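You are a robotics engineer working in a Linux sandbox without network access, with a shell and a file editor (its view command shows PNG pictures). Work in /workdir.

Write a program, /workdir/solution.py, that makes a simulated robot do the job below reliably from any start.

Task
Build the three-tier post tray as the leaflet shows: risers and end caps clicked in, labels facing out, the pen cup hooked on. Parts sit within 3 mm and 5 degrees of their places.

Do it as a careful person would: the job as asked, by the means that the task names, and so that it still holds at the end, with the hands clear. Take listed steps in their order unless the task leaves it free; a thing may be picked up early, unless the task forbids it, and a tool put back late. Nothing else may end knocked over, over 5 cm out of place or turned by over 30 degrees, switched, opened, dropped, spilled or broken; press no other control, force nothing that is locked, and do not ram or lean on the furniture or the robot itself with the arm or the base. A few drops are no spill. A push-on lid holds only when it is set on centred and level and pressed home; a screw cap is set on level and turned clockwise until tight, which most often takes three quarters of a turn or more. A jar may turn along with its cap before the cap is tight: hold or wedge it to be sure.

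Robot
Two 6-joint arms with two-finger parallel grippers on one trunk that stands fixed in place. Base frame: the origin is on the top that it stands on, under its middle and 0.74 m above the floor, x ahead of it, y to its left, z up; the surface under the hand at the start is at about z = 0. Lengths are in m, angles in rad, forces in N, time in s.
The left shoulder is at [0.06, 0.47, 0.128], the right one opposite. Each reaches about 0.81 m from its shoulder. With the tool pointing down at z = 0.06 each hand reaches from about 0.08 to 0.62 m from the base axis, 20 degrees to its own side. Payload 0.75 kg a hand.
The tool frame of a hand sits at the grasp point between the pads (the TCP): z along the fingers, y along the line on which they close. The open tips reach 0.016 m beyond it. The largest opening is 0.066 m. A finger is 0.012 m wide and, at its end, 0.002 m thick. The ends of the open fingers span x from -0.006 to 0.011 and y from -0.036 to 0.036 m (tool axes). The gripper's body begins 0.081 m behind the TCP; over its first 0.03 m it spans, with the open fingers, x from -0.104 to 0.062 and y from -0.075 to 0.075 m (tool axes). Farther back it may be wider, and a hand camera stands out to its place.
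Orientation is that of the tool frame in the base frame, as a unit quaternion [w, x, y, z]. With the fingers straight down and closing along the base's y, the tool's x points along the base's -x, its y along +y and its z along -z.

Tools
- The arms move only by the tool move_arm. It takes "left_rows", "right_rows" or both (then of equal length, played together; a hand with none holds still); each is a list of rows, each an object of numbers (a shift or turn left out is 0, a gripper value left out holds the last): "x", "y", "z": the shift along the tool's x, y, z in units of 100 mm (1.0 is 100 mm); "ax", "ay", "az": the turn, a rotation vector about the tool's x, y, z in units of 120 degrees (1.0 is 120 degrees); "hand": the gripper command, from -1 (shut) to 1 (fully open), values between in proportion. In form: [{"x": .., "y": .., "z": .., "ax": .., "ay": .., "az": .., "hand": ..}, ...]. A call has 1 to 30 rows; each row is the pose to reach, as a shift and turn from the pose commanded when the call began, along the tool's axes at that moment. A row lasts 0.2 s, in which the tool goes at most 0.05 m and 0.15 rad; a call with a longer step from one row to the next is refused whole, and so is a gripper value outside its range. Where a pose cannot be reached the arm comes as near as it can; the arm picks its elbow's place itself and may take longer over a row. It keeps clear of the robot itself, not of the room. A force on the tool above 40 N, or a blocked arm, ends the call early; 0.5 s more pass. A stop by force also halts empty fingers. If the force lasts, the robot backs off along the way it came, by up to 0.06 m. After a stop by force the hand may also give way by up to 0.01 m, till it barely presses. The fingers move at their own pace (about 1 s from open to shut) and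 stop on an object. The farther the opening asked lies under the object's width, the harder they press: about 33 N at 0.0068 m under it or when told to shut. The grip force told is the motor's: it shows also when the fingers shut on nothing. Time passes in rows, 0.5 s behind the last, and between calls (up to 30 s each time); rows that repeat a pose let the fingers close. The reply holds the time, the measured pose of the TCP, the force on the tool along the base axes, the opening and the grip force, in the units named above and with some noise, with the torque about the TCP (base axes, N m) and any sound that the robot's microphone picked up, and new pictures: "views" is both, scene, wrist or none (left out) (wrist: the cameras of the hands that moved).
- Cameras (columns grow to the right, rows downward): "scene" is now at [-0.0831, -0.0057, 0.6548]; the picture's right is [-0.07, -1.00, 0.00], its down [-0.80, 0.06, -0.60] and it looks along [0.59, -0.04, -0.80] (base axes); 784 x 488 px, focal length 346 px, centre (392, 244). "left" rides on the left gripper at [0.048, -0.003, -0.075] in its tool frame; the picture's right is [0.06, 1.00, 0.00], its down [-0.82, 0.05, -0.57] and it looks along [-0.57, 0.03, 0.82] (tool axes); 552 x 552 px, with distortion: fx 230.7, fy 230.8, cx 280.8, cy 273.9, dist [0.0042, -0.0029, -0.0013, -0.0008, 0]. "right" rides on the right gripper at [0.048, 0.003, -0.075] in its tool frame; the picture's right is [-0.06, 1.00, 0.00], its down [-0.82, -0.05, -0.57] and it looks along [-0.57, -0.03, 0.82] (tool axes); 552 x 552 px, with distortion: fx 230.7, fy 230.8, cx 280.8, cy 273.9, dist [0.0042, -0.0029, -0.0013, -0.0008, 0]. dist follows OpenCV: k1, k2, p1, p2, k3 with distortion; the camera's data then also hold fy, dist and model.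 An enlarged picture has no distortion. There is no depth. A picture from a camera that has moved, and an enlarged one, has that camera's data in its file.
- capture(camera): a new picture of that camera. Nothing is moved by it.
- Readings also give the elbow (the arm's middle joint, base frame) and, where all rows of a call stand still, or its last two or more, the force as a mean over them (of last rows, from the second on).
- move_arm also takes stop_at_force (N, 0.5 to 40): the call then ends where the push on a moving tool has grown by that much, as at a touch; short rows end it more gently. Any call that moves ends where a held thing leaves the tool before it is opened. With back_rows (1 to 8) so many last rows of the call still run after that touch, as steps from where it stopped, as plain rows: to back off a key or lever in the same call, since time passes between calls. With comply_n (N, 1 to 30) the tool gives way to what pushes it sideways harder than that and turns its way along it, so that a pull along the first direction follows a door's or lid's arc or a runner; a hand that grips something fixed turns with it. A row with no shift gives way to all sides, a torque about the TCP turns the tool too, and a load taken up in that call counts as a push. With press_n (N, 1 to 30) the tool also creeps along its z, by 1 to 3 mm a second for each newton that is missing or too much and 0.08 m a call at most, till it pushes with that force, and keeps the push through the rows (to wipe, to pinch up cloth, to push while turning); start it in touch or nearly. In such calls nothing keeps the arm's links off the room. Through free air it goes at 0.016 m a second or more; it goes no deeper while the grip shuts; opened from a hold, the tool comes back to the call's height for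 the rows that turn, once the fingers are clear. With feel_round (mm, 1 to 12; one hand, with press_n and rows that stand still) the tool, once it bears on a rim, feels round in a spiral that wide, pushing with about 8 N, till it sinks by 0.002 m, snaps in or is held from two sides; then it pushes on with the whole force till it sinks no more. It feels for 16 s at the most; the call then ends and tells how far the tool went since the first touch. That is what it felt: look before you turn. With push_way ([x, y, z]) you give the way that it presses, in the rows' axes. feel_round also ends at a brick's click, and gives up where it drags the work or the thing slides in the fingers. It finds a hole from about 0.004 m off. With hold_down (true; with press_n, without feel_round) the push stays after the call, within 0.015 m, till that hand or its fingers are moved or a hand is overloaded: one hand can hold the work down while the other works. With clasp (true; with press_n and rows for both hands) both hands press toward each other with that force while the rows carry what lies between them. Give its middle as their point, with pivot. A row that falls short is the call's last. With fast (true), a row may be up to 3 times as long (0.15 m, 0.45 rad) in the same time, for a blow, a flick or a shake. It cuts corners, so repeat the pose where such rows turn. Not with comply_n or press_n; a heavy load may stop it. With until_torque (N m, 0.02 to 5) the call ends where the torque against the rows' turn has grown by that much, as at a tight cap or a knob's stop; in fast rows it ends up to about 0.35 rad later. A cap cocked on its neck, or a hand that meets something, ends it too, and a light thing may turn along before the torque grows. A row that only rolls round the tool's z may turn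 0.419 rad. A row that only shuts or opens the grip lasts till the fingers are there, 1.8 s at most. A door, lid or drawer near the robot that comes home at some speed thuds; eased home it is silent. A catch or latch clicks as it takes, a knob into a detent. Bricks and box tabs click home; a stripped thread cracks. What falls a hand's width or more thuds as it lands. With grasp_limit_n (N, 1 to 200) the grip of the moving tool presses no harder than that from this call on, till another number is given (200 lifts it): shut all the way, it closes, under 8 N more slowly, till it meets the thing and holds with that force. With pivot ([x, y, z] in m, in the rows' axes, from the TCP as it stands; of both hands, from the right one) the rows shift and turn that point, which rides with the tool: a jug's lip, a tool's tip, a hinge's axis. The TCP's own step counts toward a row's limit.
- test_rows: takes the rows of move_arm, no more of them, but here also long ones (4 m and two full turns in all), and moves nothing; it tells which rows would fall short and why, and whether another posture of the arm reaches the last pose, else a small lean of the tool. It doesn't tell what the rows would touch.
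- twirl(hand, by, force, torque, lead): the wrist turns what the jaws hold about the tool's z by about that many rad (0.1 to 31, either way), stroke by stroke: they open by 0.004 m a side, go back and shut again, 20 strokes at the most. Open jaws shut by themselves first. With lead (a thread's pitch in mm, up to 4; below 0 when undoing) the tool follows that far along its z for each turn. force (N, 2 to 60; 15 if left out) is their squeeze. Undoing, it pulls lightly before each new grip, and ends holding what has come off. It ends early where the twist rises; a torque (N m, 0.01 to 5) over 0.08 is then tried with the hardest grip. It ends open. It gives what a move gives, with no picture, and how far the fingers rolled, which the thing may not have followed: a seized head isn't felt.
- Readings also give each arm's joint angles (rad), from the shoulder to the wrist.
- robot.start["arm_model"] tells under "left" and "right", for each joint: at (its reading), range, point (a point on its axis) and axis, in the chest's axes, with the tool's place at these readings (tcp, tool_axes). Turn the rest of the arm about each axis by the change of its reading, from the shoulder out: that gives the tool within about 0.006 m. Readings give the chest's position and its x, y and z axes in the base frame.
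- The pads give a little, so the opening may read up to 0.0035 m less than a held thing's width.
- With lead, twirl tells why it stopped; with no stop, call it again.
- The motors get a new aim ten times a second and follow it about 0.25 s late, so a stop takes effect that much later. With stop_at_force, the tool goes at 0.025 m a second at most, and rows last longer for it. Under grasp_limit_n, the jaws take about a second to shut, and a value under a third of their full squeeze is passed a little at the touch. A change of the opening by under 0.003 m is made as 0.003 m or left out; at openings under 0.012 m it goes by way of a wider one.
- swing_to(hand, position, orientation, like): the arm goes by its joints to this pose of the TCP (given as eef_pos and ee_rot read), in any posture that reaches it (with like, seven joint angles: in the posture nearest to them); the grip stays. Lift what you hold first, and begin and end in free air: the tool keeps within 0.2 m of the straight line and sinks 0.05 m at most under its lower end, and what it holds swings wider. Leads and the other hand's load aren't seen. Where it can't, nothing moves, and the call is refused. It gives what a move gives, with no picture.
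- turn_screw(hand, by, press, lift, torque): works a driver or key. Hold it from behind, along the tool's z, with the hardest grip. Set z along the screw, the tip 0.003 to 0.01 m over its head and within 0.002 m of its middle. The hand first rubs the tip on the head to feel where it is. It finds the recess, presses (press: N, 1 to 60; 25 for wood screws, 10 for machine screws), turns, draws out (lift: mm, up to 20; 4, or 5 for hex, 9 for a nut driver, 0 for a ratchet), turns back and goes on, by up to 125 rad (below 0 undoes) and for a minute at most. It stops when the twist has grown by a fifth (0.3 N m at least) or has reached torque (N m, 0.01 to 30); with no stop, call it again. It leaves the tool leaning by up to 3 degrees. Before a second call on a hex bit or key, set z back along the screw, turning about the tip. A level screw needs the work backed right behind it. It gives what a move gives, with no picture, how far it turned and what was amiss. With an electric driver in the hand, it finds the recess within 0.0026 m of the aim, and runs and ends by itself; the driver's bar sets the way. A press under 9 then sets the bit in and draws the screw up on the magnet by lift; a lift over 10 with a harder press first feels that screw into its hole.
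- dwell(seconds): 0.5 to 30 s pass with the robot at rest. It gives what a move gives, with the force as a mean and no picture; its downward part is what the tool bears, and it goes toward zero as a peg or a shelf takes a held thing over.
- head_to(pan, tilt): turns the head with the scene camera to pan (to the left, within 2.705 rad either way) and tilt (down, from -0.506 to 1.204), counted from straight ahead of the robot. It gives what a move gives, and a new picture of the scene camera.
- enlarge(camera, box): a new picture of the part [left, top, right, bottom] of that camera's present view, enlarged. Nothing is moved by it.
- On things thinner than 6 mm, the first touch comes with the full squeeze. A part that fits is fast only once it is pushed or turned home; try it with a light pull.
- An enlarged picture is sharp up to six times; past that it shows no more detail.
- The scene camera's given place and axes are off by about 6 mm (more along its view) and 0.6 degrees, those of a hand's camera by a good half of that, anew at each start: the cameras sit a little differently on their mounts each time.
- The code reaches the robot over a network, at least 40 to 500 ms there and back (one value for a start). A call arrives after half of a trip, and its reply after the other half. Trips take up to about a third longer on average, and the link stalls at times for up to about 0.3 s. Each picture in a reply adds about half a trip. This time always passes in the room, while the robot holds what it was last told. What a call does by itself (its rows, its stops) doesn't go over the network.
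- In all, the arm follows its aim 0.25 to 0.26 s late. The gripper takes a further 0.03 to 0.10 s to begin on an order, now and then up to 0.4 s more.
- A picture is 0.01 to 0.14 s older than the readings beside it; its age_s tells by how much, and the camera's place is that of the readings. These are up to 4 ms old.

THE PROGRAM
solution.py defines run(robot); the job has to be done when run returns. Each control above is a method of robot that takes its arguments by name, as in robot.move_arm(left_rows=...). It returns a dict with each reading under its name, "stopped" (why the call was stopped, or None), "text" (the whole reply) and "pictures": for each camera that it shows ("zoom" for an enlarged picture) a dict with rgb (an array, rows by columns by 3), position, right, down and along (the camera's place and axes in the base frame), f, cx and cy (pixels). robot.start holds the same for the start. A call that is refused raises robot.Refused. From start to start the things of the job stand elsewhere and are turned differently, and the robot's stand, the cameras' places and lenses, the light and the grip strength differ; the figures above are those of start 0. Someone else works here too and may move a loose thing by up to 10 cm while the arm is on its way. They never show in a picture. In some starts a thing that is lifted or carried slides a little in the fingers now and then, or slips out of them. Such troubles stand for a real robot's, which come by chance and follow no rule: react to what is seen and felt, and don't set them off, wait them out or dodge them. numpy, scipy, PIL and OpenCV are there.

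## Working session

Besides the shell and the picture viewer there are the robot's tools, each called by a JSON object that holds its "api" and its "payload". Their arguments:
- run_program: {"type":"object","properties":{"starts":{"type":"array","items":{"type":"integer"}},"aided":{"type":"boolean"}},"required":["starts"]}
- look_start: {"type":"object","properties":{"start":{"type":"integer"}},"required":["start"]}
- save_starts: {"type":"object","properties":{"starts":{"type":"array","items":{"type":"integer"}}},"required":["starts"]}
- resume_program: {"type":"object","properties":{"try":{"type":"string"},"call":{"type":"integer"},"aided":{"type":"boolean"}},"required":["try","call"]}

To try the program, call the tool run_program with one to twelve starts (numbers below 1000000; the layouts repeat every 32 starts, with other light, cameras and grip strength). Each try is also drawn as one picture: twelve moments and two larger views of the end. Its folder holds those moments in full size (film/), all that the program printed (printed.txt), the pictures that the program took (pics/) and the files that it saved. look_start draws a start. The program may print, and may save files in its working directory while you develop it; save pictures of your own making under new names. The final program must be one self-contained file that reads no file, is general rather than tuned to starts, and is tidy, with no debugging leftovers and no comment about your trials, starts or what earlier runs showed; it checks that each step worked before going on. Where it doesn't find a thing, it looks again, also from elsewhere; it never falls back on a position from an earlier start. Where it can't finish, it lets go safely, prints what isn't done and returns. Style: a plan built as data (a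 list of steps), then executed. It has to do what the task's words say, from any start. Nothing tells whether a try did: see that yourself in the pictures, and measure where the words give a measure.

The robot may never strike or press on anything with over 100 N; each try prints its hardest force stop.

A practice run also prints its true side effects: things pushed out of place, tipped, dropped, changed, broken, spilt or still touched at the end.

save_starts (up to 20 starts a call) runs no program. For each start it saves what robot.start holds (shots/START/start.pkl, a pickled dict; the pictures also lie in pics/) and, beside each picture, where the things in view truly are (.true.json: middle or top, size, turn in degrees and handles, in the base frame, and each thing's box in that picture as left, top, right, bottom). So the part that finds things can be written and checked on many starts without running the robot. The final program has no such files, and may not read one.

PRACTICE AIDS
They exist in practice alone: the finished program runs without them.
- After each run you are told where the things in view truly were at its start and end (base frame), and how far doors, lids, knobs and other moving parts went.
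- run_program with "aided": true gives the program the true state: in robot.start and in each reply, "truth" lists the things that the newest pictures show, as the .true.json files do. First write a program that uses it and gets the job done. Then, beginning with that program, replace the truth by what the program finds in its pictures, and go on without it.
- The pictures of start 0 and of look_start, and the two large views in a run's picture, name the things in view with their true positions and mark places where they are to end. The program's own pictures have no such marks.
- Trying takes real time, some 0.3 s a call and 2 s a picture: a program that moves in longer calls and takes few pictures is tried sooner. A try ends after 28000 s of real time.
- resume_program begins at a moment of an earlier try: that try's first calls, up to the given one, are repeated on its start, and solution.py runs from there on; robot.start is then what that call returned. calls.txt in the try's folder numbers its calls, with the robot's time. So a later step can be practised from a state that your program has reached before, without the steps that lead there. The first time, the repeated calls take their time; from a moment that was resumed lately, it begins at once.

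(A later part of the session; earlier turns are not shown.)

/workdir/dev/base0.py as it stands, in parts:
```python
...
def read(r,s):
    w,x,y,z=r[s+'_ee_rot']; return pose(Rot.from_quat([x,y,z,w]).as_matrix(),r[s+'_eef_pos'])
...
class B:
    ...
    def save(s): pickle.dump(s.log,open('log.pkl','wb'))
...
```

{"api": "run_program", "payload": {"starts": [4,36]}}

```text
start 4: the program ran to its end; ended at 77 s after 37 calls; force stops 0; side effects: none; picture: runs/005_start4/film.png
truly, at the start (base frame, m): black bottom tray middle [0.309, 0.106, 0.018], turned -4.0 degrees; blue middle tray middle [0.416, 0.369, 0.016], turned -92.0 degrees; orange top tray middle [0.504, -0.324, 0.016], turned -78.0 degrees; green label middle [0.334, -0.117, 0.014], turned -153.0 degrees; yellow label middle [0.16, -0.115, 0.014], turned 82.0 degrees; red label middle [0.195, -0.334, 0.014], turned 69.0 degrees; white divider middle [0.258, -0.25, 0.027], turned 0.0 degrees; white divider middle [0.289, -0.25, 0.027], turned 0.0 degrees; grey pen cup middle [0.557, -0.042, 0.035], turned 84.0 degrees; silver riser middle [0.283, 0.473, 0.044], turned -90.0 degrees; silver riser middle [0.283, 0.428, 0.044], turned -90.0 degrees; silver riser middle [0.283, 0.383, 0.044], turned -90.0 degrees; silver riser middle [0.283, 0.338, 0.044], turned -90.0 degrees; silver riser middle [0.283, 0.293, 0.044], turned -90.0 degrees; silver riser middle [0.283, 0.248, 0.044], turned -90.0 degrees; silver riser middle [0.235, 0.473, 0.044], turned -90.0 degrees
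truly, at the end (base frame, m): black bottom tray middle [0.309, 0.106, 0.018], turned -4.0 degrees; blue middle tray middle [0.416, 0.369, 0.016], turned -92.0 degrees; orange top tray middle [0.504, -0.324, 0.016], turned -78.0 degrees; green label middle [0.334, -0.117, 0.014], turned -153.0 degrees; yellow label middle [0.16, -0.115, 0.014], turned 82.0 degrees; red label middle [0.195, -0.334, 0.014], turned 69.0 degrees; white divider middle [0.258, -0.25, 0.027], turned 0.0 degrees; white divider middle [0.289, -0.25, 0.027], turned 0.0 degrees; grey pen cup middle [0.557, -0.042, 0.035], turned 84.0 degrees; silver riser middle [0.283, 0.473, 0.044], turned -90.0 degrees; silver riser middle [0.283, 0.428, 0.044], turned -90.0 degrees; silver riser middle [0.283, 0.383, 0.044], turned -90.0 degrees; silver riser middle [0.283, 0.338, 0.044], turned -90.0 degrees; silver riser middle [0.283, 0.293, 0.044], turned -90.0 degrees; silver riser middle [0.283, 0.248, 0.044], turned -90.0 degrees; silver riser middle [0.235, 0.473, 0.044], turned -90.0 degrees
50.36951518058777

start 36: the program ran to its end; ended at 78 s after 37 calls; force stops 0; side effects: none; picture: runs/005_start36/film.png
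truly, at the start (base frame, m): black bottom tray middle [0.309, 0.106, 0.018], turned -4.0 degrees; blue middle tray middle [0.416, 0.37, 0.016], turned -92.0 degrees; orange top tray middle [0.504, -0.324, 0.016], turned -78.0 degrees; green label middle [0.334, -0.117, 0.014], turned -153.0 degrees; yellow label middle [0.16, -0.115, 0.014], turned 82.0 degrees; red label middle [0.195, -0.334, 0.014], turned 69.0 degrees; white divider middle [0.258, -0.25, 0.027], turned 0.0 degrees; white divider middle [0.289, -0.25, 0.027], turned 0.0 degrees; grey pen cup middle [0.557, -0.042, 0.035], turned 84.0 degrees; silver riser middle [0.283, 0.473, 0.044], turned -90.0 degrees; silver riser middle [0.283, 0.428, 0.044], turned -90.0 degrees; silver riser middle [0.283, 0.383, 0.044], turned -90.0 degrees; silver riser middle [0.283, 0.338, 0.044], turned -90.0 degrees; silver riser middle [0.283, 0.293, 0.044], turned -90.0 degrees; silver riser middle [0.283, 0.248, 0.044], turned -90.0 degrees; silver riser middle [0.235, 0.473, 0.044], turned -90.0 degrees
truly, at the end (base frame, m): black bottom tray middle [0.309, 0.106, 0.018], turned -4.0 degrees; blue middle tray middle [0.416, 0.37, 0.016], turned -92.0 degrees; orange top tray middle [0.504, -0.324, 0.016], turned -78.0 degrees; green label middle [0.334, -0.117, 0.014], turned -153.0 degrees; yellow label middle [0.16, -0.115, 0.014], turned 82.0 degrees; red label middle [0.195, -0.334, 0.014], turned 69.0 degrees; white divider middle [0.258, -0.25, 0.027], turned 0.0 degrees; white divider middle [0.289, -0.25, 0.027], turned 0.0 degrees; grey pen cup middle [0.557, -0.042, 0.035], turned 84.0 degrees; silver riser middle [0.283, 0.473, 0.044], turned -90.0 degrees; silver riser middle [0.283,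 0.428, 0.044], turned -90.0 degrees; silver riser middle [0.283, 0.383, 0.044], turned -90.0 degrees; silver riser middle [0.283, 0.338, 0.044], turned -90.0 degrees; silver riser middle [0.283, 0.293, 0.044], turned -90.0 degrees; silver riser middle [0.283, 0.248, 0.044], turned -90.0 degrees; silver riser middle [0.235, 0.473, 0.044], turned -90.0 degrees
49.547234296798706
```

```bash
cd /workdir; ls runs/005_start4 runs/005_start4/pics | head -30; cat > dev/mont.py <<'EOF'
import sys
from PIL import Image, ImageDraw
def mont(fs,out='pics/m0.png',cols=4,w=440):
    ims=[Image.open(f).convert('RGB') for f in fs]
    h=max(int(i.height*w/i.width) for i in ims)
    W=Image.new('RGB',(w*min(cols,len(ims)),h*((len(ims)+cols-1)//cols)))
    for k,(i,f) in enumerate(zip(ims,fs)):
        i=i.resize((w,int(i.height*w/i.width)),Image.LANCZOS)
        ImageDraw.Draw(i).text((4,4),'/'.join(f.split('/')[-3:]).replace('pics/',''),fill=(255,0,255))
        W.paste(i,((k%cols)*w,(k//cols)*h))
    W.save(out)
if __name__=='__main__':
    mont(sys.argv[4:],sys.argv[1],int(sys.argv[2]),int(sys.argv[3]))
EOF
python3 dev/mont.py pics/m0.png 4 440 $(ls runs/005_start4/pics/*.png | sed -n 4,15p); python3 dev/mont.py pics/m1.png 4 440 $(ls runs/005_start4/pics/*.png | sed -n 16,27p);python3 dev/mont.py pics/m2.png 4 440 $(ls runs/005_start4/pics/*.png | sed -n 29,40p)
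```

```text
runs/005_start4:
calls.txt
film
film.png
log.pkl
pics
printed.txt
solution.py

runs/005_start4/pics:
000_left.json
000_left.png
000_right.json
000_right.png
000_scene.json
000_scene.png
001_left.json
001_left.png
002_left.json
002_left.png
003_left.json
003_left.png
005_left.json
005_left.png
006_left.json
006_left.png
007_left.json
007_left.png
009_left.json
009_left.png
```

View /workdir/pics/m0.png

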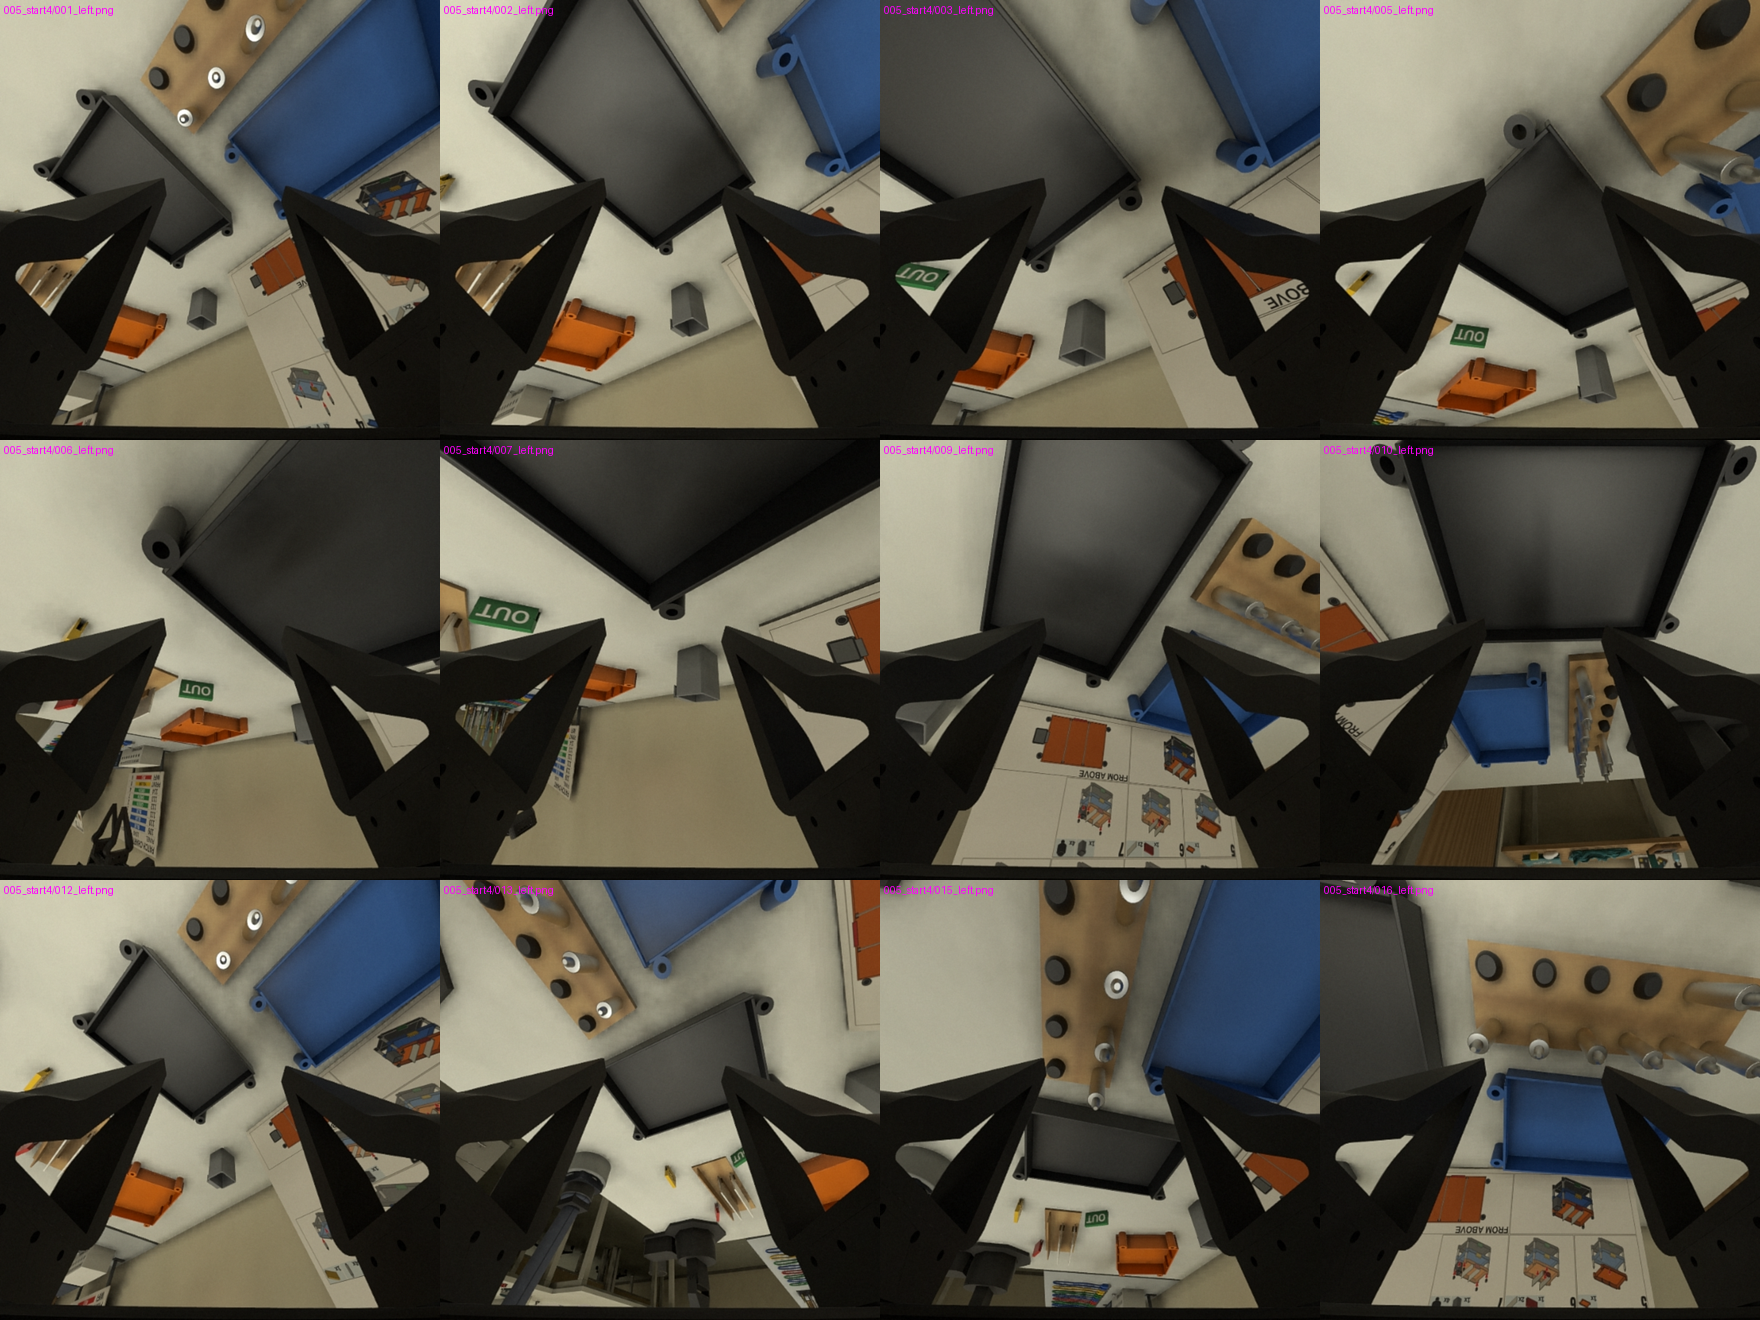

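View /workdir/pics/m1.png

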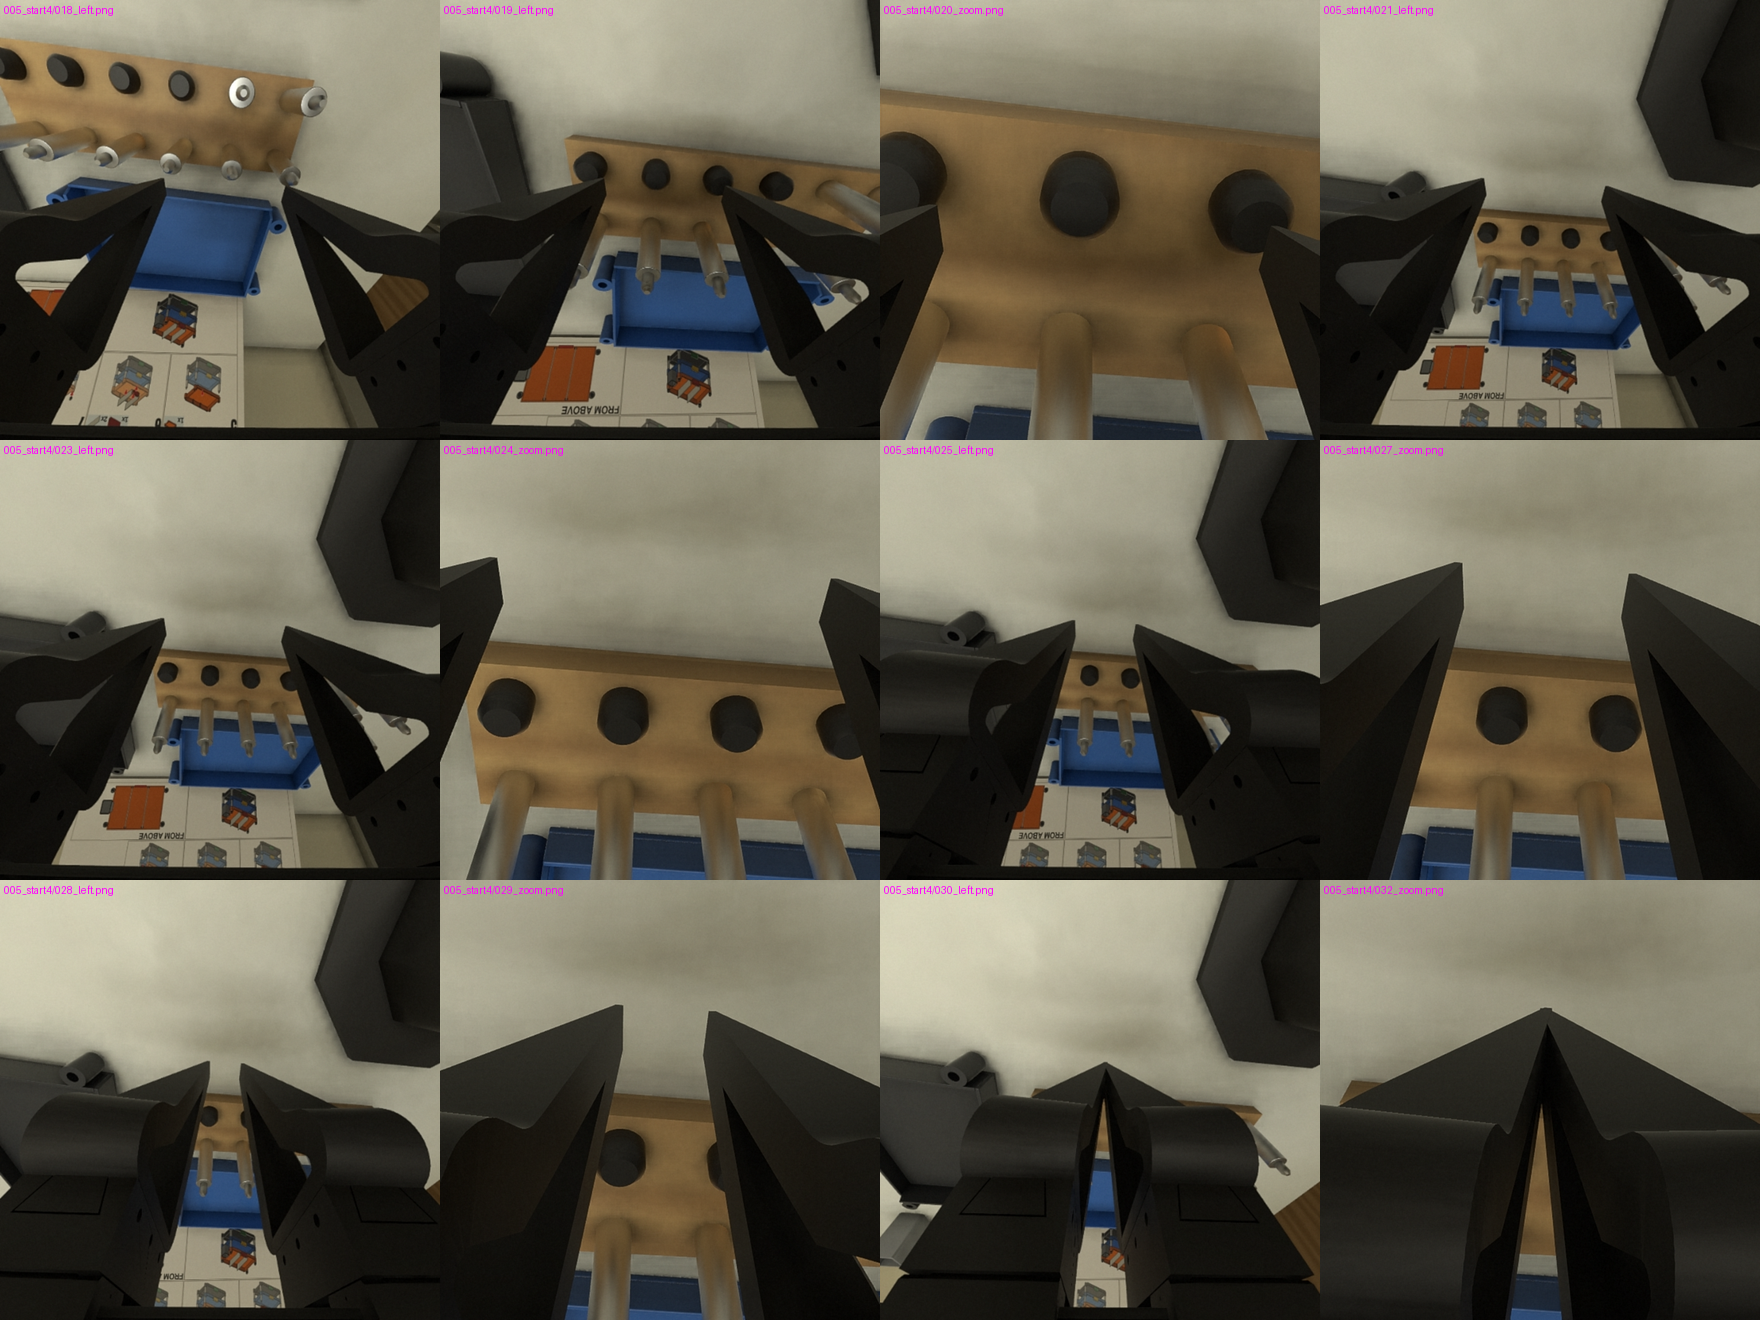

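View /workdir/pics/m2.png

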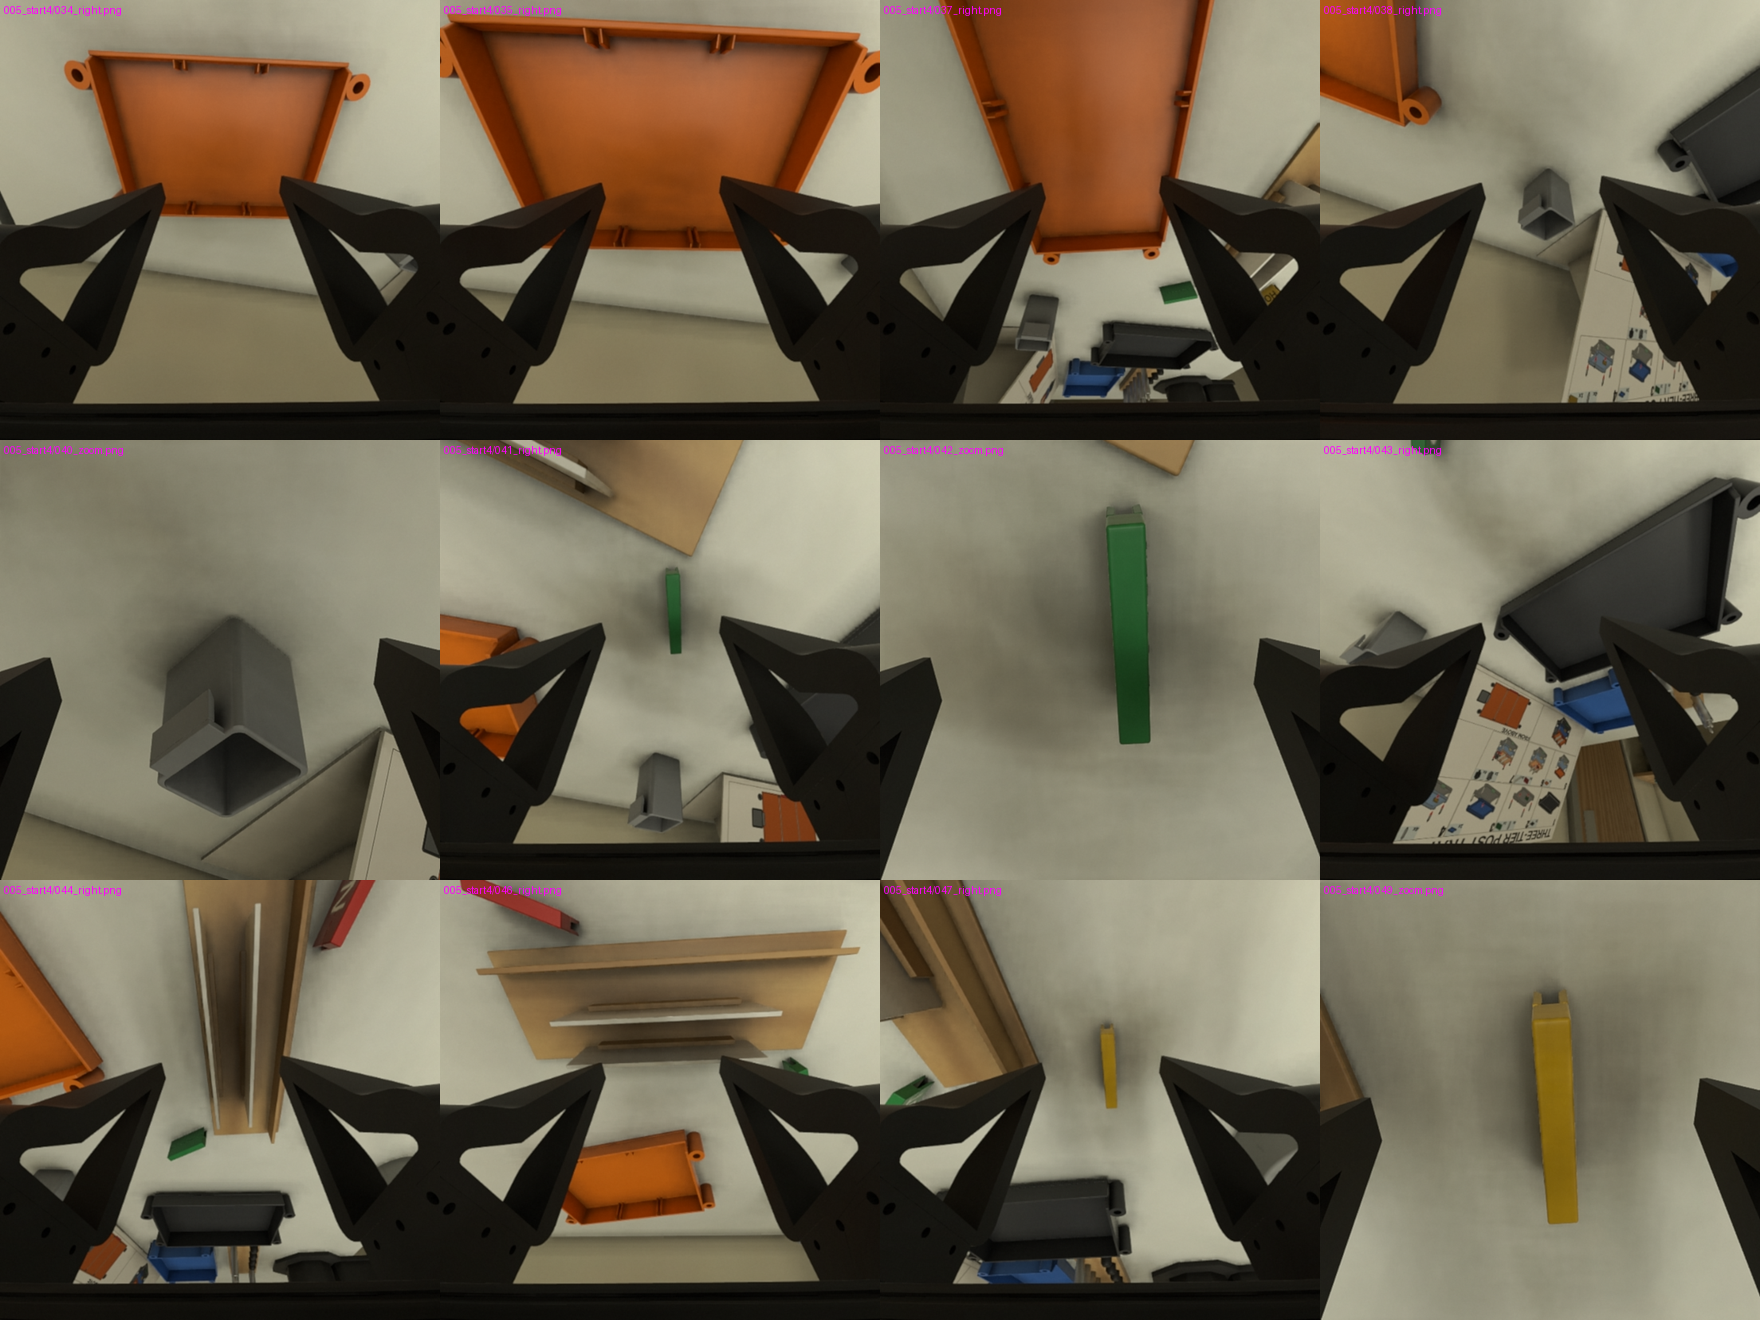

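```bash
cd /workdir; cat > dev/p1_geom.py <<'EOF'
import math

import cv2
import numpy as np
from scipy import ndimage
from scipy.spatial.transform import Rotation

MM = 0.001
DEG = math.pi / 180
UP = np.array([0.0, 0.0, 1.0])


# ---------------------------------------------------------------- poses

def rot(vector):
    return cv2.Rodrigues(np.asarray(vector, float))[0]


def rotvec(matrix):
    return Rotation.from_matrix(matrix[:3, :3]).as_rotvec()


def pose(turn=None, place=(0, 0, 0)):
    result = np.eye(4)
    if turn is not None:
        result[:3, :3] = turn
    result[:3, 3] = place
    return result


def shift(x=0.0, y=0.0, z=0.0):
    return pose(None, (x, y, z))


def rx(angle):
    return pose(rot((angle, 0, 0)))


def ry(angle):
    return pose(rot((0, angle, 0)))


def rz(angle):
    return pose(rot((0, 0, angle)))


def inv(frame):
    back = frame[:3, :3].T
    return pose(back, -back @ frame[:3, 3])


def apply(frame, points):
    return np.asarray(points, float) @ frame[:3, :3].T + frame[:3, 3]


def twist(frame):
    return np.concatenate([frame[:3, 3], rotvec(frame)])


def untwist(vector):
    return pose(rot(vector[3:]), vector[:3])


def heading(frame):
    return math.atan2(frame[1, 0], frame[0, 0])


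def lean(frame):
    return math.acos(np.clip(frame[2, 2], -1, 1))


def wrap(angle):
    return (angle + math.pi) % (2 * math.pi) - math.pi


def norm(vector):
    return float(np.linalg.norm(vector))


def unit(vector):
    return np.asarray(vector, float) / max(norm(vector), 1e-12)


def blend(first, second, part):
    turn = rotvec(first[:3, :3].T @ second[:3, :3])
    return pose(first[:3, :3] @ rot(turn * part), first[:3, 3] + (second[:3, 3] - first[:3, 3]) * part)

EOF
cat > dev/lib.py <<'EOF'
"""dev helpers: load runs, draw overlays"""
import sys,os,json,glob,pickle
import numpy as np, cv2
from PIL import Image
np.set_printoptions(precision=2,suppress=True,linewidth=200)
def loadpic(f):
    p=json.load(open(f[:-4]+'.json'))
    p={k:(np.array(v) if isinstance(v,list) else v) for k,v in p.items()}
    p['rgb']=np.array(Image.open(f).convert('RGB'));p['file']=f
    return p
EOF
python3 - <<'EOF'
import sys; sys.path.insert(0,'/workdir/dev')
from lib import *
import os
os.chdir('/workdir')
for f in ['runs/005_start4/pics/023_left.png','runs/005_start4/pics/024_zoom.png','runs/002_start4/pics/008_zoom.png']:
    print(open(f[:-4]+'.json').read())
# pixel convention: compare zoom with full picture
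def check(fa,fb):
    a=loadpic(fa);b=loadpic(fb)
    Ra=np.stack([a['right'],a['down'],a['along']],1);Rb=np.stack([b['right'],b['down'],b['along']],1)
    h,w=b['rgb'].shape[:2]
    u,v=np.meshgrid(np.arange(w),np.arange(h))
    d=np.stack([(u-b['cx'])/b['f'],(v-b['cy'])/b.get('fy',b['f']),np.ones_like(u,float)],-1)@Rb.T@Ra
    K=np.array([[a['f'],0,a['cx']],[0,a.get('fy',a['f']),a['cy']],[0,0,1]])
    uv=cv2.projectPoints(d.reshape(-1,3),np.zeros(3),np.zeros(3),K,a.get('dist',np.zeros(5)))[0].reshape(h,w,2).astype('f4')
    A=cv2.remap(cv2.cvtColor(a['rgb'],cv2.COLOR_RGB2GRAY).astype('f4'),uv[...,0],uv[...,1],cv2.INTER_CUBIC)
    Bm=cv2.GaussianBlur(cv2.cvtColor(b['rgb'],cv2.COLOR_RGB2GRAY).astype('f4'),(0,0),b['f']/a['f']*0.6)
    W=np.eye(2,3,dtype='f4')
    cc,W=cv2.findTransformECC(A,Bm,W,cv2.MOTION_TRANSLATION,(3,100,1e-6))
    print(cc,W[:,2],'zoom',b['f']/a['f'], 'expected if corner convention',(b['f']/a['f']-1)/2)
check('runs/005_start4/pics/023_left.png','runs/005_start4/pics/024_zoom.png')
check('runs/005_start4/pics/041_right.png','runs/005_start4/pics/042_zoom.png')
check('runs/002_start4/pics/000_scene.png','runs/002_start4/pics/008_zoom.png')
check('runs/002_start4/pics/000_scene.png','runs/002_start4/pics/010_zoom.png')
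EOF
```

```text
{"position": [0.1059, 0.2894, 0.1728], "right": [-0.0592, 0.9983, 0.0043], "down": [0.8125, 0.0457, 0.5811], "along": [0.5799, 0.038, -0.8138], "f": 230.7, "cx": 280.8, "cy": 273.9, "fy": 230.8, "dist": [0.0042, -0.0029, -0.0013, -0.0008, 0], "model": "radial", "age_s": 0.029}
{"position": [0.1059, 0.2894, 0.1728], "right": [-0.0592, 0.9983, 0.0043], "down": [0.8125, 0.0457, 0.5811], "along": [0.5799, 0.038, -0.8138], "f": 636.9, "cx": 277.7, "cy": 286.2, "age_s": 0.053}
{"position": [-0.0858, 0.0031, 0.6514], "right": [0.0418, -0.9991, 0.0], "down": [-0.829, -0.0347, -0.5581], "along": [0.5576, 0.0233, -0.8298], "f": 1745.0, "cx": 1243.2, "cy": 140.4, "age_s": 0.046}
0.9960952793643286 [0.94 0.47] zoom 2.7607282184655397 expected if corner convention 0.8803641092327699
0.9974638077463645 [0.7  0.98] zoom 2.7607282184655397 expected if corner convention 0.8803641092327699
0.9693924155107184 [3.06 3.45] zoom 5.600128369704749 expected if corner convention 2.3000641848523746
0.9834307736131436 [2.03 3.57] zoom 6.100128369704749 expected if corner convention 2.5500641848523746
```

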